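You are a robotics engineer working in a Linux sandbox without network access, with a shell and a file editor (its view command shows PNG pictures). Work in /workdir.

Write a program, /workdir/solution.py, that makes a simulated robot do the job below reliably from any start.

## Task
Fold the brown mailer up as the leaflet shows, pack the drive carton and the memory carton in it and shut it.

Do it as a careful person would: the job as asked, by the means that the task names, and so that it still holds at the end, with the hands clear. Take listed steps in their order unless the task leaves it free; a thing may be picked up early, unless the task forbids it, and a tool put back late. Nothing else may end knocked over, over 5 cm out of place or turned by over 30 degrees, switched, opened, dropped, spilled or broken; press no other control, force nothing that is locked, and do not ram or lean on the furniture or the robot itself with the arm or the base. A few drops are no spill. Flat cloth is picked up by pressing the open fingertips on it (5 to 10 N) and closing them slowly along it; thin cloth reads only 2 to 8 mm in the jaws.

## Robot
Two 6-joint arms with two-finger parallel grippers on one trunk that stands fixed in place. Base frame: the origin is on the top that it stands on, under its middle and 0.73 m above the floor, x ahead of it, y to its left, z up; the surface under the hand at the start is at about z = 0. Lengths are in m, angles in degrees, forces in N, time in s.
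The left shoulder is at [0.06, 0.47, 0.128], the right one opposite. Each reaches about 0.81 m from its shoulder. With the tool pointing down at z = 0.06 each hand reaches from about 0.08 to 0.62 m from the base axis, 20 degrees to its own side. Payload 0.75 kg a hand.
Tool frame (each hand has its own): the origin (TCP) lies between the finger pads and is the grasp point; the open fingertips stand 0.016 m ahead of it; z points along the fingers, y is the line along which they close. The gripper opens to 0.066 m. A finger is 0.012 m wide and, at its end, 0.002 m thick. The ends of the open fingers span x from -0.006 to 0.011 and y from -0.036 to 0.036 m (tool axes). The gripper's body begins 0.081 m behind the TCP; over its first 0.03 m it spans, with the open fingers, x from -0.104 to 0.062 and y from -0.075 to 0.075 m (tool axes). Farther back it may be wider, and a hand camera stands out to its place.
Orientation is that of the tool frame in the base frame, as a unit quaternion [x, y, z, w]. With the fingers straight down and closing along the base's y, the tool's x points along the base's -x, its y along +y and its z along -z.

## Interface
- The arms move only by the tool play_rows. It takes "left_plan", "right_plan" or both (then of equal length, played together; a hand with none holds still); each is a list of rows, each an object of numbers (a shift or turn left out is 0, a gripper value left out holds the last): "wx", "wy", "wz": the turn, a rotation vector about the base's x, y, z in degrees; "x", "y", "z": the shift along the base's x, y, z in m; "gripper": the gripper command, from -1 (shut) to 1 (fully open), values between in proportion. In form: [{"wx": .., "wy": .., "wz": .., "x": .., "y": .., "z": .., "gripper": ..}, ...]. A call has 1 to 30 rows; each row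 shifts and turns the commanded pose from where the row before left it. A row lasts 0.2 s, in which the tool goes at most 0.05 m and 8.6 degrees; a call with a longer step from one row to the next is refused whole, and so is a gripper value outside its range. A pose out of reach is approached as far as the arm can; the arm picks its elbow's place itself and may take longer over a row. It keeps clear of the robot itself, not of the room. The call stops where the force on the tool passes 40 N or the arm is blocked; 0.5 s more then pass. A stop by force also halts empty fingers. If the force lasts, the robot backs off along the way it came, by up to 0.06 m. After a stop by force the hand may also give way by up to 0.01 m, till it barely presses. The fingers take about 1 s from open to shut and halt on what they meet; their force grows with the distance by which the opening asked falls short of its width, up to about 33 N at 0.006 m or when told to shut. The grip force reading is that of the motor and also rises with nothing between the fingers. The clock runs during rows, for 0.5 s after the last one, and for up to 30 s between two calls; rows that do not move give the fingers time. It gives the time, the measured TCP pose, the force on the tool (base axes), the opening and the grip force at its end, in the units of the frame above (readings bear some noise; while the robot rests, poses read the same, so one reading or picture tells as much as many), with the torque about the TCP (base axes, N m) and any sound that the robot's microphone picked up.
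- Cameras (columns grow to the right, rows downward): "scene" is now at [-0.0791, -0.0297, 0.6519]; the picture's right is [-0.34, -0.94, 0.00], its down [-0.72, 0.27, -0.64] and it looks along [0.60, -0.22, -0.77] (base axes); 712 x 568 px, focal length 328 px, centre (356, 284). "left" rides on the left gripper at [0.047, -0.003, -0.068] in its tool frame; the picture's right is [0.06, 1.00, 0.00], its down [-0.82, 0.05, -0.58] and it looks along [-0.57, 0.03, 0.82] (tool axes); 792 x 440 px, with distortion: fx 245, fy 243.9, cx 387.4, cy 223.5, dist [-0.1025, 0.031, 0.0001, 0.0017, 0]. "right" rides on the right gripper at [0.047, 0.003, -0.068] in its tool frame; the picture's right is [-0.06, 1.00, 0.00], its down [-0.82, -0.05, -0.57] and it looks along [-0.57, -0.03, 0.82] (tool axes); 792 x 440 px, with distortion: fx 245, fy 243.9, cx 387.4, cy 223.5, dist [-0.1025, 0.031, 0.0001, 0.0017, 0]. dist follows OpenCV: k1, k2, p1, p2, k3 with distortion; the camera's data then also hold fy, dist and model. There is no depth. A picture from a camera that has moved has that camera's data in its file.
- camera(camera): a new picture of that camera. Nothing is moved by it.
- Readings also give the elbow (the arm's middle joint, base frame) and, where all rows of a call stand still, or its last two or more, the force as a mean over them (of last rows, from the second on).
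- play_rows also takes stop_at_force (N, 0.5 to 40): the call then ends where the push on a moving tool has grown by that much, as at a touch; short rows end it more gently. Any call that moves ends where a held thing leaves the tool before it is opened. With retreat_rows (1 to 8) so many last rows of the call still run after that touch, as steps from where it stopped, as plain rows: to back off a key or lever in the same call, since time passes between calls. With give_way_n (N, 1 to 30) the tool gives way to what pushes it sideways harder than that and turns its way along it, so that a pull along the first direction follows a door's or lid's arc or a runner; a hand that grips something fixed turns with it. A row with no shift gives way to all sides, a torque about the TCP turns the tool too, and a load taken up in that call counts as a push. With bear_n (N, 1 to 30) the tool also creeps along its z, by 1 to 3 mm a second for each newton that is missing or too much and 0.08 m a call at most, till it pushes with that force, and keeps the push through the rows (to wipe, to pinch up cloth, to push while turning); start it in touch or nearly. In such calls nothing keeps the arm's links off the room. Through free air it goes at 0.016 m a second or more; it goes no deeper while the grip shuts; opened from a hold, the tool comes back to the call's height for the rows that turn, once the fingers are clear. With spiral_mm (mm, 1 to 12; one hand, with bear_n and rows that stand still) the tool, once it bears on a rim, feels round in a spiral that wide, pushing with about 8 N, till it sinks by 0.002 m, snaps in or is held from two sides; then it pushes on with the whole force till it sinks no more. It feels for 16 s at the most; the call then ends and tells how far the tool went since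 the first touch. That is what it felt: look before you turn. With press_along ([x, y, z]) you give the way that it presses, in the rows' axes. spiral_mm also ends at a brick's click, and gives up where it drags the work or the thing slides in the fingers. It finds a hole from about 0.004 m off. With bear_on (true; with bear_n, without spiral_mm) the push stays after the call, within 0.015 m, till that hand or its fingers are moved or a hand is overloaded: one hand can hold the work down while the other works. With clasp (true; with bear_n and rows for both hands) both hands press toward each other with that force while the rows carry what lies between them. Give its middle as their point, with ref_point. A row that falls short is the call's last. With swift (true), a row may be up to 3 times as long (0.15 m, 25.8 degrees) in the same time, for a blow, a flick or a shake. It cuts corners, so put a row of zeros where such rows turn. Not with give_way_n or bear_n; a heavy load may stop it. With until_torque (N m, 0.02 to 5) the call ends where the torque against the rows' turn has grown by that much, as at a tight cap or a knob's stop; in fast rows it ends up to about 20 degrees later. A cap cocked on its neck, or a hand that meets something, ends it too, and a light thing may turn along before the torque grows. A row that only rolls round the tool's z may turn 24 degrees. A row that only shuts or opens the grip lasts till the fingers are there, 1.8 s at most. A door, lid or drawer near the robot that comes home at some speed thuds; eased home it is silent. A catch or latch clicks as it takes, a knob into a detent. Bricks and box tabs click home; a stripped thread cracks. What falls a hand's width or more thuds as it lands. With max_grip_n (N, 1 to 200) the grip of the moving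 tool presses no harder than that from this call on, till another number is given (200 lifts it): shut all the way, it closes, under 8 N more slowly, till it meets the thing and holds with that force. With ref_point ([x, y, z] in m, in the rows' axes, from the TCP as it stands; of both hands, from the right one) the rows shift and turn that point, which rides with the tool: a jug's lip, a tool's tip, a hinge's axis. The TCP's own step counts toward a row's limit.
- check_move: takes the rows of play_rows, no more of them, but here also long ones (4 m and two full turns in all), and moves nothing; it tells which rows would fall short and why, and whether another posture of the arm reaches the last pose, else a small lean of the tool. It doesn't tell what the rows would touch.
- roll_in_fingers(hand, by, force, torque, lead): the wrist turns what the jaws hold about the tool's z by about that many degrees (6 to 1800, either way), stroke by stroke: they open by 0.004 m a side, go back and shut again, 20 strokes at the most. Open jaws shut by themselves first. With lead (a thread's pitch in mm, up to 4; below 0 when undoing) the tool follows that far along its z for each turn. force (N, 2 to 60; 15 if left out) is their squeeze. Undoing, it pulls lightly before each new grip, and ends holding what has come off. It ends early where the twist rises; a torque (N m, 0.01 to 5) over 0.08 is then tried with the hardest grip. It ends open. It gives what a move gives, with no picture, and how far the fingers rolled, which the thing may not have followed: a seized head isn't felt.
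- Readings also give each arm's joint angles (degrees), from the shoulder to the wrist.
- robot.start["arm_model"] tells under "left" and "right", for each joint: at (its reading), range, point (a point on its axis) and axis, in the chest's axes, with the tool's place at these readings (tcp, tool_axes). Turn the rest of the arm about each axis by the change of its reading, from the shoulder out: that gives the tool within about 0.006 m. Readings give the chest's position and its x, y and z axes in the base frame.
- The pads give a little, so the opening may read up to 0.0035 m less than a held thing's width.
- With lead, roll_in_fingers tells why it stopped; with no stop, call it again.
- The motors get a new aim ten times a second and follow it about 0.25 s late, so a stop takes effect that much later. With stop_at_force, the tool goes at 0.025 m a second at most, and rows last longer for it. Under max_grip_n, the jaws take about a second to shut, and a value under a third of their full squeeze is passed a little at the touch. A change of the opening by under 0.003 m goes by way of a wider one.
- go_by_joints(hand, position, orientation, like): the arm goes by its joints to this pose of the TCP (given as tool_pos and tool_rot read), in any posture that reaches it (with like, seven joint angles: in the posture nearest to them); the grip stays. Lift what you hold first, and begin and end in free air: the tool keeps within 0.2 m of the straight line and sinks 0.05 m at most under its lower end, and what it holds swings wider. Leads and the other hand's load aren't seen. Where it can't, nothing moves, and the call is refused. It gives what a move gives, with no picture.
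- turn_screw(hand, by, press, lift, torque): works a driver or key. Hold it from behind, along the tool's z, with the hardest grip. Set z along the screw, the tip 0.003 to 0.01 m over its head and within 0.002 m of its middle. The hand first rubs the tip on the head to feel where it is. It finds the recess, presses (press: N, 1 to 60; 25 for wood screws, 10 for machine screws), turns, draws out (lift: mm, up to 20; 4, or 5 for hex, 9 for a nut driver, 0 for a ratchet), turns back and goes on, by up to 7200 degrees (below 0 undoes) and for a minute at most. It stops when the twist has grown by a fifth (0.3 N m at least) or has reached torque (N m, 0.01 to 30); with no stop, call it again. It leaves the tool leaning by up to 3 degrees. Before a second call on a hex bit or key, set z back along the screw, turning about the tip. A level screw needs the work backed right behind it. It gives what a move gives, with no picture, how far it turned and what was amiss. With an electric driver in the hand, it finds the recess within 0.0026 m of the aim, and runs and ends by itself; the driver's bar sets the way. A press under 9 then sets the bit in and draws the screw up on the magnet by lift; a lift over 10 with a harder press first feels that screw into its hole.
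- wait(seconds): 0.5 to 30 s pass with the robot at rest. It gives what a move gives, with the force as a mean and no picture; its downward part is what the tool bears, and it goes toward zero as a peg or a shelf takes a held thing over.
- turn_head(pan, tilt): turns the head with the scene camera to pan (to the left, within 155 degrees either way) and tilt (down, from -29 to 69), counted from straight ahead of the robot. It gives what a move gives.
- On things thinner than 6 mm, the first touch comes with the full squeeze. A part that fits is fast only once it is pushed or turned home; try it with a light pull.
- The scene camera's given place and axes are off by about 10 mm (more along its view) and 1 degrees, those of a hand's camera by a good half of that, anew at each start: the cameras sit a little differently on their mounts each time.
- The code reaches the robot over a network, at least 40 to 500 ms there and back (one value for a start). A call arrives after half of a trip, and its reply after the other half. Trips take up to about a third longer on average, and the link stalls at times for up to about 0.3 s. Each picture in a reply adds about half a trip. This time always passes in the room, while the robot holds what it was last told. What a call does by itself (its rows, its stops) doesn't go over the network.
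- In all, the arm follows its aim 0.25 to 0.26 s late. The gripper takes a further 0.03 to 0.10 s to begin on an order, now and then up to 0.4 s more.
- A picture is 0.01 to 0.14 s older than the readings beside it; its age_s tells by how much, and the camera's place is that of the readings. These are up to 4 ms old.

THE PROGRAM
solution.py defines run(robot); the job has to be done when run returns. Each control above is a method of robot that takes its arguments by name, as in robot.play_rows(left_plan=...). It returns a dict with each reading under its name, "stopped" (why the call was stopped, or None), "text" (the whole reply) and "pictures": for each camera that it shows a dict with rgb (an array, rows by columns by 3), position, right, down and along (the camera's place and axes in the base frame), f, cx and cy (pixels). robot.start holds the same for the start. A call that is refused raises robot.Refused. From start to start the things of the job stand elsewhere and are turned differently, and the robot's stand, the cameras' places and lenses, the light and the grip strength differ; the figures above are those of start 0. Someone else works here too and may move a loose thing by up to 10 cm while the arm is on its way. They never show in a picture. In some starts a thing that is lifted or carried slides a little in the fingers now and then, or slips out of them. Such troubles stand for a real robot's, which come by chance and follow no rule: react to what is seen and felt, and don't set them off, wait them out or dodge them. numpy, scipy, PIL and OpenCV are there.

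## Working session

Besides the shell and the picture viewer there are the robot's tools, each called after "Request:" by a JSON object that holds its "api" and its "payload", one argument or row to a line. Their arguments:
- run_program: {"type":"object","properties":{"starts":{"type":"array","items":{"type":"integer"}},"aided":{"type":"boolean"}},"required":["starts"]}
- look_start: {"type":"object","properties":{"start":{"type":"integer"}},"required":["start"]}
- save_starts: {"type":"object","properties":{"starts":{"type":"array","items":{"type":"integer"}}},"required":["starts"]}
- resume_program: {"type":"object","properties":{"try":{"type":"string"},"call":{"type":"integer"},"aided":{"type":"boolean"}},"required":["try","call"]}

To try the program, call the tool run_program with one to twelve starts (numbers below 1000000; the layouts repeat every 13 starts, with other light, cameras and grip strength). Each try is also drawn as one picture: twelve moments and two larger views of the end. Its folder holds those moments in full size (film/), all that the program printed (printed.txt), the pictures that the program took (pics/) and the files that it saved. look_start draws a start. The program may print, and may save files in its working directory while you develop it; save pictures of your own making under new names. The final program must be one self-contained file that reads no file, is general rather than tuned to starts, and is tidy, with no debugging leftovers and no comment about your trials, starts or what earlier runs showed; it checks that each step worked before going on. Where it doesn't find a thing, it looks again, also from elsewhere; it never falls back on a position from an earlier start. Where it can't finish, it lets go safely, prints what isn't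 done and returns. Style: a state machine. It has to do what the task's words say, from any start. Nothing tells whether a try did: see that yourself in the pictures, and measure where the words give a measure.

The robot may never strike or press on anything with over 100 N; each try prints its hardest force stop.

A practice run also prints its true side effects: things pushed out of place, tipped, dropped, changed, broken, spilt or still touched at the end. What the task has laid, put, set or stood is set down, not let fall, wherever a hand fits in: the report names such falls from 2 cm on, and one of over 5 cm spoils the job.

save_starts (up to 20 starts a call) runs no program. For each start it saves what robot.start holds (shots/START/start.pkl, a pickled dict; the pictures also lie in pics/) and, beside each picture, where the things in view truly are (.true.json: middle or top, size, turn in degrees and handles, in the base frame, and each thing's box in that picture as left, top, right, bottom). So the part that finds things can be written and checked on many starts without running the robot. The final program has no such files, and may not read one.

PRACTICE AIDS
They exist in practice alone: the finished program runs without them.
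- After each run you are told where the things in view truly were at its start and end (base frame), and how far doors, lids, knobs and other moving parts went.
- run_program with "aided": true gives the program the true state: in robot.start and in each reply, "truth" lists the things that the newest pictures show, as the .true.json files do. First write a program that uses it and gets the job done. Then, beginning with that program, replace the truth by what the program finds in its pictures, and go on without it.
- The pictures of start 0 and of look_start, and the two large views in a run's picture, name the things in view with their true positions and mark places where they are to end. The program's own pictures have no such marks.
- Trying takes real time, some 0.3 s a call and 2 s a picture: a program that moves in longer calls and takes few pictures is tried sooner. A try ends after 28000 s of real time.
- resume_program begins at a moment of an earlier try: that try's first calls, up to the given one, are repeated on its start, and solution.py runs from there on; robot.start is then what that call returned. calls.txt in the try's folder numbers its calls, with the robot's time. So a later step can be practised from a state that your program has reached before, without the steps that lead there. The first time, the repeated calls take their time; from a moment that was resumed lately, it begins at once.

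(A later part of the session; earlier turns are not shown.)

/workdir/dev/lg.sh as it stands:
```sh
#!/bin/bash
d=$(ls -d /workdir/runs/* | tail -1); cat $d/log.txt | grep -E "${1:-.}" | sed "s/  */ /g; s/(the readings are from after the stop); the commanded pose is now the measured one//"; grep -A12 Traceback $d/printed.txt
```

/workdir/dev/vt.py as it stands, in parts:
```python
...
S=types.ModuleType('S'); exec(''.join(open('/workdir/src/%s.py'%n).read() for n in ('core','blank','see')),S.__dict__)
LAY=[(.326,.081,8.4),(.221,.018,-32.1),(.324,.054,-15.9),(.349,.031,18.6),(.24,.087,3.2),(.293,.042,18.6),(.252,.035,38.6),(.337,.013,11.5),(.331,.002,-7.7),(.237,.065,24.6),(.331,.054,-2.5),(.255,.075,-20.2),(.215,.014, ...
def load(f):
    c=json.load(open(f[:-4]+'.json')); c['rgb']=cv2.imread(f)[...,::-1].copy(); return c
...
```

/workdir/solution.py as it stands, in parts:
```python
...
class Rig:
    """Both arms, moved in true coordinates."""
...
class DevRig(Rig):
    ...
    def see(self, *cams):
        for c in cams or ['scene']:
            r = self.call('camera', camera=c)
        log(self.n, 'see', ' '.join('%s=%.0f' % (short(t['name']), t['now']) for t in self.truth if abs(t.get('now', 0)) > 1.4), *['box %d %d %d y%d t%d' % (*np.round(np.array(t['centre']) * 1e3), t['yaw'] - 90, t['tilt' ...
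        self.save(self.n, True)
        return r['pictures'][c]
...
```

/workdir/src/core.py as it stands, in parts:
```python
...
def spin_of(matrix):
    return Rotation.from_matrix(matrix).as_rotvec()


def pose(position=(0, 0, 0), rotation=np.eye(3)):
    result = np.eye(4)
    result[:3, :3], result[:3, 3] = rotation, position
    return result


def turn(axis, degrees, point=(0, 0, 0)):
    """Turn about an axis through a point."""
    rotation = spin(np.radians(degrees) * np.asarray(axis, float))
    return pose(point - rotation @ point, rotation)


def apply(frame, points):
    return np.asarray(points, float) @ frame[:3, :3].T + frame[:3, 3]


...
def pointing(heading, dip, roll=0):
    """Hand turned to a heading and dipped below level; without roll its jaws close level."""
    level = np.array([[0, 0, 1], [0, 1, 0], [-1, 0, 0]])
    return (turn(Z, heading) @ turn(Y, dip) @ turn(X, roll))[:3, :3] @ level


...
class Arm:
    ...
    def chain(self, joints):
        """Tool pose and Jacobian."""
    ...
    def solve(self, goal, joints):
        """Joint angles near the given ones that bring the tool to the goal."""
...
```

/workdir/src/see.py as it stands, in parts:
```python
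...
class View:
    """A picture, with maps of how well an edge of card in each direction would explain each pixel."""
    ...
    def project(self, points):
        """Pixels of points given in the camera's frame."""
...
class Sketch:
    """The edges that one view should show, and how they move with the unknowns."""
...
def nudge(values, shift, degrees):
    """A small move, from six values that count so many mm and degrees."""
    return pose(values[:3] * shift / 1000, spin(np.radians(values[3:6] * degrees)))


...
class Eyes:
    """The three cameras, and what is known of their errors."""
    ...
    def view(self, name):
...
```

View /workdir/pics/a.png

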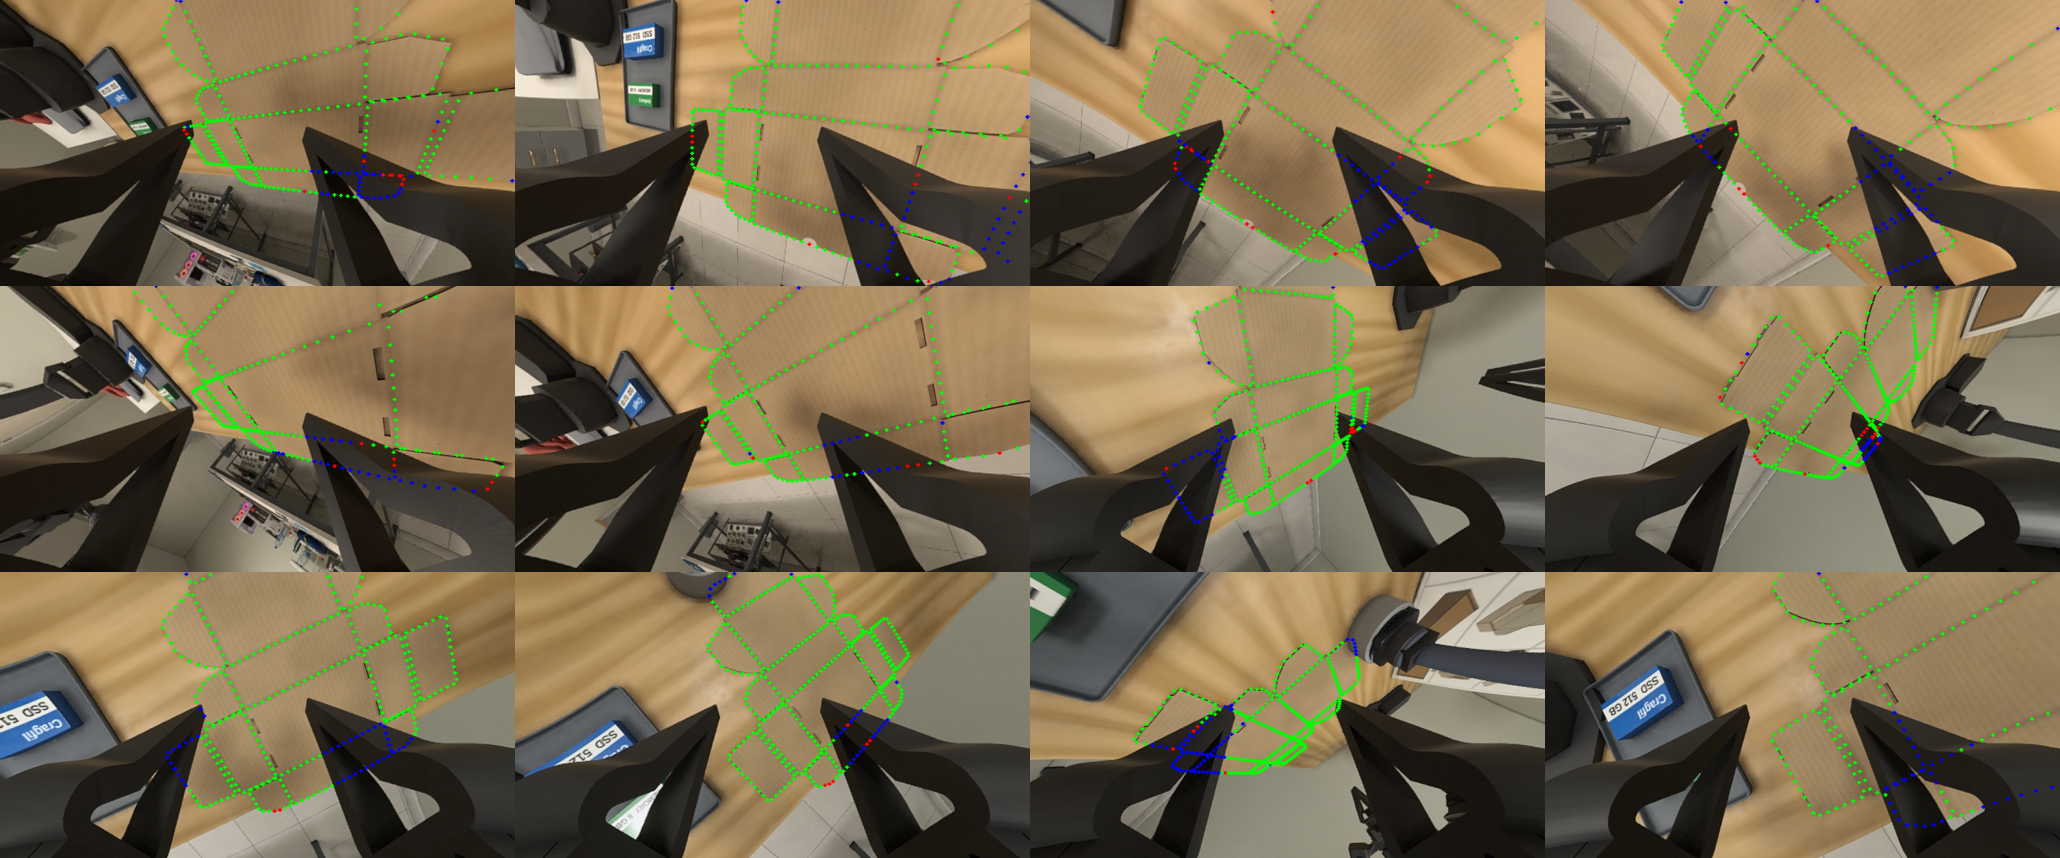

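```bash
cd /workdir
for r in 035 049 051 052 053 054 055 056 057 058 059 060 064 065 067; do echo "== $r"; sed -n '/^def run/,$p' runs/${r}_*/solution.py | cut -c1-330; done; sed -E 's/  */ /g' runs/035_*/log.txt | cut -c1-150
```

```text
== 035
def run(robot):
    g=DevRig.load(robot,29,9)
    if DRY: g.box=on_table(.263,.065,10)
    front_up(g)
    if ang(g,'front wall')<25: return
    back_up(g)
== 049
def run(robot):
    g=DevRig.load(robot,35,43); grab(g,1)
    g.move({'right': at(I4,(250,-220,150),pointing(60,75))})
    tip_to(g,0,W=on_table(.32,.06,0),n=2)
    tip_to(g,30,lift=-3,W=on_table(.34,.06,0),n=3)
    tip_to(g,60,lift=-3,W=on_table(.36,.06,0),n=3)
    tip_to(g,90,lift=-3,W=on_table(.38,.06,0),n=3)
    tip_to(g,120,60,lift=-3,W=on_table(.40,.06,0),n=3)
    tip_to(g,60,90,W=on_table(.36,.06,0))
    tip_to(g,0,W=on_table(.24,.06,0))
== 051
def run(robot):
    g=DevRig.load(robot,50,64); tip_to(g, 60, 50, 0, W=on_table(.31, .06, 0), n=3); tip_to(g, 0, 90, 0, n=4); tip_to(g, 0, W=on_table(.24, .06, 0), n=2); ears(g,-1,Bk=ang(g,'back wall'))
    g.move({'right': S(g,-1,(40,250,120),pointing(-90,70))})
    tip_to(g, 66, 50, -2, W=on_table(.36, .06, 0))
== 052
def run(robot):
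    g=DevRig.load(robot,51,89); tip_to(g,72,68,-2,n=2); raise3(g,-1)
    path=holder_path(g,90,90,-6,n=3); stroke(g,-1,[(arc(84,20),-100,45)],'closed',other=path); g.st('closed',['left'])
== 053
def run(robot):
    g=DevRig.load(robot,52,97)
    path=holder_path(g,90,90,4,n=3); stroke(g,-1,[(arc(75,20),-100,45)],'closed',other=path); g.st('closed',['left'])
    tip_to(g,90,90,-8,n=1)
== 054
def run(robot):
    g=DevRig.load(robot,53,101); g.move({'left': pose((-.007,0,0))@g.arms['left'].goal},free=False,speed=.03); g.see(); look(g); roll3(g,-1)
== 055
def run(robot):
    g=DevRig.load(robot,54,103); look(g); roll3(g,-1)
== 056
def run(robot):
    g=DevRig.load(robot,55,124)
    r=g.call('play_rows',right_plan=[{'gripper':-1}]+[{'x':0}]*5); log(r['text'][:300]); log([l for l in r['text'].split('\n') if 'lick' in l], list(r)); g.st('shut'); g.see('right','scene')
    g.move({},grip={'right':.03},hold=6); g.st('open'); g.see('right','scene')
== 057
def run(robot):
    g=DevRig.load(robot,56,130); look(g); side=-1
    stroke(g, side, [AB((101, 12), (76, 12), -18, 28)], 'in', speed=.04, place=True, tolerance=.002)
    stroke(g, side, [AB((101, 22), (84, 22), -18, 28)], 'draw', speed=.015)
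    stroke(g, side, [AB((101, 32), (88.5, 32), -18, 28)], 'draw', speed=.015); g.see('right')
    g.move({},grip={'right':0},hold=6); g.st('shut'); g.see()
    g.move({},grip={'right':.02},hold=6); g.st('open'); g.see('right','scene')
== 058
def run(robot):
    g=DevRig.load(robot,57,146); look(g); take_over(g,-1)
    tip_to(g,0,W=on_table(.25,.04,0)); ears(g,1,Bk=90)
== 059
def run(robot):
    g=DevRig.load(robot,58,165); look(g); ears(g,1,F=86,Bk=91,which='bf'); g.move({'left': S(g,1,(40,250,120),pointing(-90,70))})
    g.W=on_table(.25,.04,0); tip_to(g,86,lift=-4,W=on_table(.34,.04,0)); look(g); raise3(g,1)
== 060
def run(robot):
    g=DevRig.load(robot,59,194); look(g); g.move({'left': T(g,1,(35,170,70),-100,55)}); roll3(g,1); g.see('left')
== 064
def run(robot):
    g=DevRig.load(robot,60,222); side=1; a=g.arms['left']; look(g)
    for f in (33,10):
        g.move({'left':a.goal},grip={'left':0},hold=5,max_grip_n=f,free=False); g.st('shut%d'%f); g.see()
    T0=a.tool
    for i in (5,10,15,20):
        g.move({'left':turn(side*g.box[:3,0],i,apply(g.box,(0,side*.094,.045)))@T0},speed=.03,hold=2,free=False); g.st('lean %.1f'%np.degrees(spin_of(a.tool[:3,:3]@T0[:3,:3].T)@g.box[:3,0])); g.see()
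    g.move({'left':T0},grip={'left':.02},hold=6,free=False); g.st('open'); g.see()
== 065
def run(robot):
    g=DevRig.load(robot,64,236); side=1; a=g.arms['left']; look(g)
    g.move({'left':a.goal@pose((0,0,-.06))},speed=.08,max_grip_n=200); g.move({'left':T(g,1,(60,230,100),-50,55)},grip={'left':0})
    g.held=np.linalg.inv(g.box)@g.arms['right'].tool; g.post=(90,90,0)
    tip_to(g,0,lift=-3,W=on_table(.21,.0,0)); look(g)
    R=pointing(-90,80)
    for x in (30,-25):
        g.place({'left':[S(g,1,(x,93,110),R),S(g,1,(x,93,76),R)]})
        g.move({'left':S(g,1,(x,93,50),R)},speed=.03,hold=2); g.st('press'); g.see()
        g.move({'left':S(g,1,(x,93,100),R)},speed=.06,free=False); g.see()
    g.move({'left':S(g,1,(60,220,200),R)},grip={'right':.02}); g.move({'right':g.arms['right'].goal@pose((0,0,-.07))},speed=.06); g.see()
== 067
def run(robot):
    g=DevRig.load(robot,66,313); look(g); wings(g,48)
13 land L [ 93.6 125.9 13.4] e [-0.4 -0.3 7.6] F [ 2 3 24] o64.5 R [-31.2 52.6 3.3] e [ 1.8 7.6 18.3] F [ 1 2 19] o0.1
14 edge L [ 88.5 118.6 12.9] e [22.5 11.5 4.1] F [24 5 2] o65.9 R [-31.5 52.8 3.5] e [ 1.5 7.8 18.5] F [ 0 0 19] o0.1
15 rod L [ 80.3 102.1 55.9] e [20. 4.9 4.4] F [11 7 -1] o65.8
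16 see l.fe=53 F=11 box 262 67 2 y9 t0
18 see l.fe=23 box 262 62 2 y10 t0
23 before L [103.9 131.5 25. ] e [-1.1 0.4 1. ] F [10 -7 -5] o65.8 R [ -1.4 -16.3 20.6] e [-1.4 -1.3 0.6] F [10 12 -5] o0.1
25 under L [95.8 77.5 25. ] e [ 8.8 4.3 -1.1] F [-7 15 3] o65.8 R [ 3.3 -14.9 3.6] e [ 3.3 5.1 18.6] F [-1 -3 15] o0.1
27 see l.fe=60 box 264 65 2 y10 t0
28 ear L [ 92.5 102.1 9. ] e [ 4.5 1.8 -1. ] F [14 -7 1] o1.8 R [ 3. -14.8 3.7] e [ 3. 5.2 18.7] F [-2 -3 15] o0.1
30 see l.fe=58 F=3 box 263 63 2 y9 t0
31 lift30 L [85.1 99.4 25.2] e [5.7 1. 1. ] F [12 -9 1] o1.8 R [ 2.9 -14.7 3.6] e [ 2.9 5.3 18.6] F [-3 -3 15] o0.1
32 see l.fe=70 F=29 box 263 63 2 y10 t0
33 lift60 L [69.8 96.3 36.6] e [ 4.8 -0.5 5.1] F [ 2 0 10] o1.8 R [ 2.9 -14.6 3.6] e [ 2.9 5.4 18.6] F [-3 -2 14] o0.1
34 see l.fe=81 F=57 box 263 63 2 y10 t0
35 lift85 L [54.3 95.7 38.7] e [ 2.5 -1. 7.4] F [-3 -1 11] o1.8 R [ 3. -14.6 3.6] e [ 3. 5.4 18.6] F [-3 -2 14] o0.1
36 see l.fe=81 F=80 box 263 63 2 y10 t0
43 see l.fe=46 F=44 box 262 59 2 y9 t0
48 pinch L [61.5 40.3 3.5] e [4.5 0.3 0.5] F [ 10 -12 2] o1.9 R [ -42.7 -149.9 122.3] e [-4.4 -2.6 2.3] F [ 6 8 -2] o0.1
49 see F=89 l.fe=46 box 267 58 2 y9 t0
51 see F=89 l.fe=46 box 336 62 2 y-2 t0
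51 moved L [57. 42.6 3. ] e [ 0.8 -1.1 -0.6] F [-14 13 2] o1.9 R [ -86.9 -162. 122.3] e [-4.2 -3.9 2.3] F [ 4 7 -2] o0.1
55 hold L [60.1 44.8 3.1] e [ 3.9 1. -0.5] F [-7 7 3] o1.9 R [-111.3 -77.3 6.9] e [ 0.7 4.7 18.9] F [-6 -1 19] o0.1
56 see F=90 l.fe=46 box 339 64 2 y-3 t0
57 J50 L [28.2 51.8 90.9] e [11.3 7. -4.1] F [19 -9 2] o1.9 R [-111.7 -76.7 7.5] e [ 0.3 5.3 19.5] F [-6 -4 20] o0.1
58 see F=52 l.fe=46 B=25 Lid=13 box 321 70 52 y0 t38
59 J100 L [-70.4 47.8 122.4] e [8.3 3.1 7.6] F [10 -8 10] o1.7 R [-111.5 -76.4 6.7] e [ 0.5 5.6 18.7] F [-3 -3 19] o0.1
60 see F=5 l.fe=46 B=93 box 273 71 60 y0 t93
61 J115 L [-94.9 45.3 119.2] e [ 9.7 0.6 18.6] F [ 5 -2 21] o1.7 R [-111.5 -76.4 6.5] e [ 0.5 5.6 18.5] F [-5 -5 19] o0.1
62 see F=3 l.fe=46 B=104 r.fe=-23 box 261 71 59 y0 t105
63 J125 L [-119.4 43.6 110.2] e [ 1.5 -1.1 19.1] F [-5 1 24] o1.7 R [-111.5 -76.4 6.6] e [ 0.5 5.6 18.6] F [-4 -5 18] o0.1
64 see F=-3 l.fe=46 B=117 r.fe=-63 box 249 71 54 y0 t117
65 right off L [-121.4 41.6 107.6] e [-0.5 -3.1 16.5] F [-4 4 14] o1.7 R [-152.2 -229.8 96.3] e [-2.2 0.2 6.3] F [ 0 14 -2] o0.1
66 see F=-6 l.fe=46 B=120 r.fe=-30 box 249 68 53 y-1 t120
67 J135 L [-133.2 42.1 84.4] e [ 0.9 -2.6 6.7] F [-3 -1 16] o1.7
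68 see F=-16 l.fe=46 l.S=-2 B=137 r.fe=-30 r.S=-2 box 252 69 42 y-1 t138
69 J145 L [-146.2 40. 75.5] e [-0. -4.8 12. ] F [-4 0 18] o1.7
70 see F=-18 l.fe=46 Lid=11 l.S=-3 B=139 r.fe=-30 r.S=-2 box 247 67 43 y-2 t150
72 see F=-19 l.fe=46 Lid=11 l.S=-2 B=140 r.fe=-30 r.S=-2 box 246 67 43 y-2 t152
73 J90 L [-56.2 41.2 121.8] e [ 2.8 -3.5 5.2] F [-8 11 2] o1.7
74 see F=-3 l.fe=46 B=94 r.fe=-30 box 286 64 60 y-2 t94
75 J45 L [25.4 44.2 89.1] e [ 3.8 -0.6 3.9] F [-9 11 1] o1.7
76 see F=43 l.fe=46 B=68 r.fe=-30 box 324 63 45 y-1 t46
77 J0 L [60.1 44.7 2.9] e [ 1.1 -0. -1.7] F [ 3 -4 7] o1.7
78 see F=87 l.fe=46 B=68 r.fe=-30 box 340 64 2 y-1 t0
```

```bash
cd /workdir; for r in 050 052 053 055 056 058 066 067; do echo "== $r"; cat runs/${r}_*/log.txt | sed -E 's/  */ /g; s/\(the readings are from after the stop\); the commanded pose is now the measured one//; s/l\.fe=4[46] //g' | cut -c1-150 | head -24; done; sed -n '/^def run/,$p' runs/066_*/solution.py;  sed -n '/^def run/,$p' runs/068_*/solution.py
```

```text
== 050
53 tip(0, 90, 0) L [58.6 47.3 4.7] e [ 2. -0.8 -0.8] F [ 14 -10 2] o2.0
54 see F=88 box 351 57 2 y1 t0
56 hold L [58.8 48.5 4.9] e [ 2.2 0.5 -0.6] F [11 -6 0] o2.0 R [-114.2 -74.8 6.4] e [-2.2 7.2 18.4] F [-6 -4 23] o0.1
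57 tip(50, 50, 0) L [66.8 52.2 -3.4] e [ 7. 4.2 -9.5] F [ 13 -7 -12] o2.0
58 see F=61 B=28 Lid=12 box 333 61 52 y2 t40
59 tip(95, 30, -8) L [72.8 46.7 -0.4] e [11.5 -1.4 -6. ] F [ 7 -8 -9] o2.0
60 see F=36 B=91 r.fe=-4 box 288 60 60 y2 t91
62 see F=35 B=92 box 287 60 60 y2 t92
63 tip(122, 30, -10) L [68. 43.4 4.2] e [ 6.7 -4.7 -1.4] F [ 9 -3 -4] o1.9
64 see F=25 B=128 box 267 60 48 y2 t129
65 tip(60, 50, 0) L [66.6 45.4 5.7] e [ 6.8 -2.7 -0.4] F [-4 9 6] o1.9
66 see F=47 B=63 box 326 57 54 y1 t63
67 tip(0, 90, 0) L [57.4 48.7 6. ] e [0.8 0.7 0.4] F [ 3 -2 8] o1.9
68 see F=89 B=9 box 280 60 2 y1 t0
72 front ear L [56.9 48.3 5.9] e [0.3 0.2 0.3] F [ 2 -2 10] o1.9 R [ 31.1 -68. 38.5] e [0. 0.8 0. ] F [-12 -11 3] o0.1
73 see r.fe=140 F=89 B=9 box 279 60 2 y1 t0
75 see F=89 r.fe=74 B=9 box 279 60 2 y1 t0
78 back ear L [56.9 48.4 5.9] e [0.3 0.3 0.3] F [ 1 -2 8] o1.9 R [-57.1 -68.3 48.6] e [0.3 0.5 0.8] F [ -6 -13 3] o0.1
79 see F=89 r.fe=74 B=9 Lid=-3 box 279 60 2 y1 t0
81 see F=89 r.fe=74 B=9 box 279 60 2 y1 t0
== 052
90 tip(72, 68, -2) L [55.4 46.4 6. ] e [-2.9 -1.6 -0.1] F [ 5 -5 -3] o2.0
91 see F=78 B=61 r.fe=78 r.be=70 box 368 60 54 y0 t61
93 behind A [ 37.7 147.6 -31.4] B [ 37.1 148.5 -29.6] F [-8. 12. 17.]
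94 up40 A [ 33.9 140.7 21.8] B [ 33.3 141.6 23.7] F [ 8. -10. -17.]
95 see F=78 r.fe=78 r.S=31 r.be=70 B=61 box 362 60 53 y-4 t61
96 up80 A [ 25.6 114.3 42.7] B [ 25. 114.8 44.6] F [-4. 16. 9.]
97 see r.fe=83 r.S=67 F=78 r.be=77 B=60 box 362 61 53 y-5 t61
== 053
98 closed A [ 17.3 115.9 45. ] B [ 17.4 116.3 47.1] F [ -3. -9. -13.]
99 see r.fe=89 r.S=63 F=92 r.be=86 B=85 box 355 61 60 y-5 t85
99 closed L [55.5 46.7 6.1] e [-1.1 -1.3 0.6] F [ 8 -1 -1] o2.1
100 tip(90, 90, -8) L [67.4 46.4 6.1] e [10.7 -1.7 0.5] F [16 11 5] o2.0
101 see r.fe=89 r.S=63 F=92 r.be=86 B=86 box 355 61 60 y-5 t86
== 055
105 ready A [ -2.9 210.7 26.8] B [ -3.5 170.5 59.5] F [ 5. 13. 4.]
106 see F=92 r.in=2 r.top=3 r.S=50 r.fe=88 r.be=86 B=89 box 351 61 60 y-6 t89
107 side A [ -3.4 138.3 47.3] B [ -4.1 101.1 83.6] F [ 7. 13. 1.]
108 see r.top=4 r.in=2 F=91 r.S=89 r.fe=90 B=89 box 351 61 60 y-6 t89
109 push A [ -5.1 123.8 48.6] B [-5.7 86.6 84.5] F [ 5. 19. 2.]
110 see r.top=29 r.S=90 r.in=10 F=91 r.fe=90 B=90 box 351 61 60 y-6 t89
111 push A [ -5.9 101.4 53.6] B [-6.7 63.4 89.4] F [ 5. 16. 0.]
112 see r.top=50 r.in=11 r.S=90 F=91 r.fe=90 B=90 box 351 61 60 y-6 t89
113 over A [-6.1 99.7 49.7] B [-6.8 54.1 75.8] F [ 5. 21. 3.]
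114 see r.top=65 r.in=16 r.S=90 F=91 r.fe=90 B=90 box 352 62 60 y-6 t89
115 over A [-6.7 98.1 43.2] B [-6.9 51.6 62.3] F [ 6. 20. 4.]
116 see r.top=67 r.in=32 r.S=90 F=91 r.fe=90 B=90 box 354 64 60 y-5 t90
117 !! stopped in row 3 (right hand): the held thing left the tool; the commanded pose is now the measured one []
118 down A [-11.5 93.9 29.7] B [-11.1 58.6 39.7] F [-2. 8. 2.]
119 see r.top=72 r.in=55 r.S=90 r.fe=90 F=90 B=90 box 362 70 61 y-2 t90
120 !! stopped in row 2 (right hand): the held thing left the tool; the commanded pose is now the measured one []
121 down A [-12.2 92. 20.1] B [-11.9 70. 24.3] F [ 5. 16. 3.]
122 see r.top=97 r.S=89 r.in=56 r.fe=90 F=89 B=91 box 366 73 61 y0 t91
123 shut A [-10.5 92.4 18.1] B [-11.1 74.7 20.2] F [ 3. 38. 3.]
124 see r.top=97 r.S=89 r.in=65 r.fe=90 F=89 B=91 box 368 72 62 y0 t91
== 056
clock: 170.4
left_tool_pos: [0.3397, 0.1233, 0.113]
left_tool_rot: [0.584, 0.415, 0.413, 0.562]
left_wrist_force: [5.8, 14.3, 3.0]
left_mean force: [5.79, 14.28, 3.16]
left_ft_torque: [0.39, 0.65, -5.43]
left_opening: 0.0022
left_grasp_force: 31.4
left_joint angles: [72.4, 21.1, 0.0, 132.2, -122.2, 
[] ['stopped', 'text', 'clock', 'left_tool_pos', 'left_tool_rot', 'left_wrist_force', 'left_mean force', 'left_ft_torque', 'left_opening', 'left_grasp
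125 shut L [61. 58.1 0.7] e [12. 11.4 -8.8] F [ 3 15 -4] o2.2 R [-10.7 -83.5 19. ] e [ 7.3 10.2 5.7] F [ 4 -35 3] o15.7
127 see r.top=95 r.in=67 r.S=89 r.fe=90 F=89 l.S=2 B=91 box 368 72 62 y0 t91
128 open L [60.8 58.5 1.4] e [11.8 11.9 -8. ] F [1 3 0] o1.8 R [-12.8 -85.1 18.3] e [5.2 8.6 5. ] F [ 3 -15 3] o29.7
130 see r.top=95 r.S=89 r.in=59 r.fe=90 F=89 B=91 box 369 73 62 y1 t92
== 058
148 astride A [-10.9 108. 14.3] B [-10.8 81.3 14.3] F [ -8. -19. -5.]
151 see r.S=90 r.in=99 r.fe=90 r.top=81 F=87 B=91 box 371 71 63 y4 t93
154 tip(0, 90, 0) R [ -7.1 -92.8 21.6] e [3.1 2.9 6.9] F [-19 -21 -1] o8.5
155 see r.S=90 r.in=99 r.fe=90 r.top=81 B=91 F=87 box 315 43 7 y-1 t1
162 front ear L [32.2 67.2 39.4] e [ 1.1 -1.6 0.9] F [-8 6 4] o0.1 R [ -4.9 -93. 21.5] e [5.4 2.8 6.9] F [-5 -7 0] o8.5
163 see r.S=90 r.in=99 l.fe=137 r.fe=90 r.top=81 F=86 B=91 box 318 42 7 y-2 t1
165 see r.S=90 r.in=99 r.fe=90 r.top=81 l.fe=70 B=91 F=85 box 318 42 7 y-2 t1
169 !! stopped in row 1 (left hand): the force on the tool passed its limit at 40 N  []
172 back ear L [-31. 68.6 36.2] e [ 0.1 -0.2 -2.3] F [-4 7 -6] o0.1 R [ 20.7 -122.6 15.1] e [ 30.9 -26.9 0.5] F [ 5 -4 1] o9.0
173 see r.S=90 r.in=99 l.be=102 r.fe=90 r.top=81 l.lid wing=43 l.fe=70 B=91 box 337 15 5 y2 t2
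175 see r.S=90 r.in=99 r.fe=90 r.top=81 l.be=65 l.lid wing=20 B=91 F=85 box 338 20 3 y-2 t1
== 066
271 see l.top=80 l.fe=90 l.S=90 l.in=99 l.be=90 r.fe=90 r.S=90 r.top=79 box 278 1 2 y-1 t0
273 grip R [ 42.4 -375.4 9.7] e [-3.5 1. 1.2] F [-1 -2 6] o52.2
278 over R [12.3 27.5 78.5] e [-2.7 -2.5 -3.5] F [4 9 2] o52.2
280 see l.top=80 F=84 l.in=99 l.S=90 B=84 l.be=90 r.top=79 r.in=100 r.fe=90 r.S=90 box 278 1 2 y-1 t0
283 down R [12.1 28.7 11.8] e [ 0.1 -1.3 -0.2] F [-12 -26 -2] o52.2
284 see F=84 l.in=99 l.S=90 l.top=80 l.be=90 B=84 r.in=100 r.top=79 r.be=90 box 277 1 2 y-1 t0
287 see l.top=80 F=84 l.in=99 l.S=90 l.be=90 B=84 r.top=79 r.fe=90 r.in=100 box 277 1 2 y-1 t0
drive carton [-4.5 29.9 11.5]
289 see r.top=79 r.fe=90 r.S=90 r.in=100 r.be=90 F=84 l.top=80 B=84 box 277 1 2 y-1 t0
294 see l.top=80 l.fe=90 l.S=90 l.in=99 l.be=90 r.be=90 r.S=90 r.top=79 r.in=100 box 277 1 2 y-1 t0
296 grip R [ -56.2 -362.3 9.6] e [-3.8 -0.2 1.1] F [ 2 0 10] o44.1
301 over R [ 15.1 -34.4 85.3] e [0.1 0.6 3.3] F [-4 -9 -2] o44.1
303 see r.top=79 F=84 r.in=100 r.S=90 r.be=90 B=84 l.top=80 l.in=99 l.fe=90 box 277 1 2 y-1 t0
307 down R [ 12.5 -34.6 11.9] e [ 0.5 0.4 -0.1] F [2 4 1] o44.1
308 see F=84 r.in=100 r.S=90 r.top=79 r.be=90 B=84 l.in=99 l.S=90 l.top=80 l.be=90 box 277 1 2 y-1 t0
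311 see r.top=79 F=84 r.fe=90 r.in=100 r.S=90 r.be=90 B=84 l.top=80 l.fe=90 box 277 1 2 y-1 t0
memory carton [ -1.4 -34. 11.5]
313 see r.top=79 r.fe=90 r.S=90 r.in=100 r.be=90 l.top=80 l.fe=90 l.S=90 box 277 1 2 y-1 t0
== 067
315 above L [-78.7 123.3 183.9] e [-0.6 -2.3 1.1] F [-1 -2 -8] o40.2 R [ -79.9 -125.8 183.7] e [-1.8 -0.2 0.9] F [2 2 7] o39.9
316 see l.top=80 r.top=79 l.be=90 r.be=90 l.in=99 l.S=90 r.in=100 r.S=90 box 277 1 2 y-1 t0
321 pinch L [-72.3 117.4 140.7] e [ 1.1 -0.4 2. ] F [-4 10 0] o1.7 R [ -72.9 -117.7 141.8] e [0.5 0.1 3. ] F [ 1 1 -1] o1.9
322 see l.top=80 r.top=79 l.be=90 r.be=90 l.in=99 l.S=90 r.in=100 r.S=90 box 279 0 2 y-2 t0
323 wing50 L [-47.6 106.1 141.7] e [ 2.2 -0.6 0.5] F [-6 15 1] o1.7 R [ -48.2 -108.7 145.1] e [ 1.6 -2. 3.9] F [ -8 -19 -6] o1.9
324 see l.lid wing=49 r.lid wing=49 l.top=80 r.top=79 l.be=90 r.be=90 l.in=99 l.S=90 r.in=100 r.S=90 box 280 -2 2 y-2 t0
325 wing94 L [-40. 84.9 141.8] e [ 2.7 0.3 -0.2] F [-7 17 -5] o1.7 R [-40.7 -86.5 143.6] e [ 2. -1.9 1.6] F [ -8 -21 -6] o2.0
326 see l.lid wing=94 r.lid wing=94 Lid=2 l.top=80 r.top=79 l.be=90 r.be=90 l.in=99 l.S=90 r.in=100 r.S=90 box 279 -1 2 y-2 t0
327 lid20 L [ -6.9 84.9 125.2] e [ 1.8 0.2 -1. ] F [-10 16 -3] o1.7 R [ -4.8 -88.9 127.4] e [ 3.8 -4.3 1.1] F [-14 -23 -4] o2.4
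328 see l.lid wing=94 r.lid wing=92 l.top=80 r.top=79 Lid=24 l.in=99 l.S=90 r.in=100 r.S=90 l.be=90 r.be=90 box 280 -1 2 y-2 t1
329 lid35 L [ 7.7 86.7 108.3] e [ 2.1 2.1 -2.2] F [-18 20 -4] o1.7 R [ 7.4 -88.4 110.7] e [ 1.8 -3.8 0.2] F [-19 -24 -2] o2.6
330 see l.lid wing=93 r.lid wing=92 l.top=80 r.top=79 l.in=99 l.S=90 r.in=100 l.fe=90 r.fe=90 r.S=90 Lid=39 l.be=90 box 279 0 2 y-3 t1
331 lid48 L [16.4 88.1 91.8] e [ 2.1 1.8 -2.4] F [-21 22 -1] o1.7 R [ 15.2 -90.8 93.6] e [ 0.9 -4.5 -0.7] F [-20 -26 1] o2.6
332 see l.lid wing=90 r.lid wing=89 l.top=80 r.top=79 l.fe=90 r.fe=90 l.in=99 l.S=90 r.in=100 r.S=90 l.be=90 r.be=90 box 280 0 2 y-3 t1
334 see r.lid wing=87 l.lid wing=87 r.top=79 l.top=80 r.fe=90 l.fe=90 r.in=100 l.in=99 r.S=90 l.S=90 r.be=90 l.be=90 box 280 1 2 y-3 t0
335 !! stopped in row 4 (left hand): the force on the tool passed its limit at 40 N  ['right hand out of reach, approached as far as the arm can: row 
336 off L [ 70.4 68. 127.7] e [7.5 0.9 0.2] F [ 20 -14 1] o12.1 R [ 52.9 -42.5 116.2] e [-18.6 14.1 -9.6] F [-26 -9 -4] o12.0
337 see l.lid wing=78 r.lid wing=78 Lid=24 l.top=80 r.top=79 l.fe=90 F=83 r.fe=90 r.in=100 l.in=99 l.S=90 r.S=90 box 319 -1 2 y-7 t0
def run(robot):
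    g=DevRig.load(robot,65,263); look(g)
    g.move({'right':at(g.box,(30,-170,130),pointing(30,80))})
    pack(g,'drive carton',104,54,30); g.move({'right':at(g.box,(30,-170,130),pointing(30,80))}); g.see(); look(g); pack(g,'memory carton',88,46,-35)
    g.move({'right':at(g.box,(30,-190,200),pointing(70,80))}); g.see()
def run(robot):
    g=DevRig.load(robot,67,328)
    both = lambda rows: {HAND[s]: [on_wing(g, s, *r[:3], **(r[3] if len(r) > 3 else {})) for r in rows] for s in (1, -1)}
    g.box=pose((-.045,0,0))@g.box
    g.move(both([(93,22,88)]),speed=.06,free=False); g.see()
    g.move(both([(93,35,88),(91,55,88)]),speed=.06,free=False,hold=1); g.st('lid'); g.see()
    g.move(both([(90,42,88)]),speed=.06,free=False); g.move({}, grip={h: .014 for h in HANDS}, hold=3); g.see()
    g.move(both([(88,42,88,dict(back=38))]),speed=.06); g.st('off'); g.see()
    g.move({HAND[s]:[pose((0,s*.07,0))@on_wing(g,s,88,42,88,back=38),S(g,s,(50,200,170),pointing(-120,50))] for s in (1,-1)}); g.see(); look(g)
    l0=30 if DRY else ang(g,'mailer lid'); flap(g,1,l0)
```

```bash
cd /workdir; cat > /tmp/design.py <<'E'
import sys; sys.path.insert(0,'/workdir/dev')
from vt import *
st=pickle.load(open('/workdir/shots/8/start.pkl','rb'))
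class R: start=st
rig=S.Rig(R()); eyes=S.Eyes(rig); rng=np.random.default_rng(0); arm=rig.arms['left']; M=eyes.mounts['left']; view=S.View(st['pictures']['left'])
job=[]
for f in glob.glob('/workdir/runs/0[3-7][0-9]_*/ck_*.pkl'):
    if int(f.split('/')[3][:3]) in (35,49,51,55,59,60,66,68,72,74):
        d=pickle.load(open(f,'rb'))
        for h in S.HANDS: job.append(d['arms'][h]['read_joints']*([1]*6 if h=='left' else [-1,1,1,-1,1,-1]))
job=np.array(job)[::3]; print(len(job),np.degrees(job.min(0)),np.degrees(job.max(0)), np.degrees(arm.read_joints), np.degrees(rig.arms['right'].read_joints))
sig=np.radians([1,1,1,2,2,3.5])
def jac(q,cam):
    def f(x):
        T=S.turn(S.Z,x[12]*1,(.3,0,0))@S.pose((x[13]*.005,x[14]*.005,0))@arm.chain(q+x[:6]*sig)[0]
        return T@M@S.nudge(x[6:12],5,.6) if cam else T@S.pose(S.TIP)
    T0=f(np.zeros(15)); return np.array([np.r_[(T[:3,3]-T0[:3,3])*1e3,np.degrees(S.spin_of(T[:3,:3]@T0[:3,:3].T))]/.1 for T in map(f,.1*np.eye(15))]).T
Q=sum(J.T@J for J in (jac(q,0)[:3] for q in job))/len(job)
C=[]; q0=arm.solve(S.pose((.25,.25,.2),S.pointing(0,90)),arm.read_joints)
hullp=np.array([(0,.075,-.09),(0,-.075,-.09),(-.125,0,-.11),(0,.035,.016),(0,-.035,.016),(.06,0,-.07),(0,0,-.25)])
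for i in range(1500):
    p=np.array([rng.integers(16,38),rng.integers(8,24),rng.integers(9,20)])*10; a=(rng.integers(-13,1)*10,rng.integers(9,19)*5,rng.integers(-10,11)*10)
    T=S.pose(p/1e3,S.pointing(*a)); q=arm.solve(T,q0); d=np.degrees(q); H=S.apply(T,hullp)
    if np.abs(arm.chain(q)[0]-T).max()>1e-3 or d[4]<22 or d[4]>115 or abs(d[3])>85 or abs(d[5])>130 or d[2]<25 or H[:,1].min()<.03 or H[:,2].min()<.06 or H[:,0].min()<.08: continue
    n=[]
    for x,y,w in (LAY[1],LAY[0],LAY[6],LAY[4]):
        for s in (1,-1):
            view.camera=T@M; sk=S.Sketch(view,[(dict(x=x*1e3,y=s*y*1e3,yaw=s*w),view.camera)],1); u=view.project(sk.points)
            n.append((((u[:,1]<200)&(u[:,1]>10)|(abs(u[:,0]-390)<70)&(u[:,1]>10))&(abs(u[:,0]-390)<370)&(sk.points[:,2]<.33)).sum())
    if min(n)<60: continue
    J=jac(q,1)/np.r_[[.8]*3,[.25]*3][:,None]; C.append((p,a,d,J.T@J,min(n)))
print(len(C)); I0=np.eye(15); I0[6:9,6:9]+=np.eye(3)*40
cost=lambda ch: np.sqrt(np.trace(Q@np.linalg.inv(I0+sum(C[i][3] for i in ch))))
ch=list(range(6))
for it in range(3):
    for k in range(6): ch[k]=min(range(len(C)),key=lambda i:cost(ch[:k]+[i]+ch[k+1:])+(i in ch[:k]+ch[k+1:]))
print(cost(list(range(6))),cost(ch))
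for i in sorted(ch,key=lambda i:C[i][2][5]): print(C[i][0],np.array(C[i][1]),C[i][2].round(),C[i][4])
E
python3 /tmp/design.py
```

```text
74 [ -90.9  -17.4   33.2 -122.1    9.5 -150.3] [ 85.2  48.3 142.4 143.9 118.7 149.8] [ 0.1 -3.9 91.1 -0.1 93.5  0.2] [  1.5 -17.  103.4  -0.1  94.1   1.3]
739
2.8592368186161754 1.6054667693854379
[360 220 140] [-90  45  30] [  20.   -0.  120.   53.   56. -129.] 81
[160  80 150] [-80  50  40] [ 74. -10. 126.  10.  25. -54.] 102
[370 230 140] [-130   55  -80] [ 22.  14.  96.  33.  84. -36.] 101
[230 210 110] [-30  50 100] [ 73. -20. 144. -50.  35. -20.] 100
[220 230 150] [-60  50 -80] [ 53. -34. 145.   9.  30.  67.] 75
[320  90 100] [-10  90 -70] [ 56.  23.  83.   0.  74. 116.] 64
```

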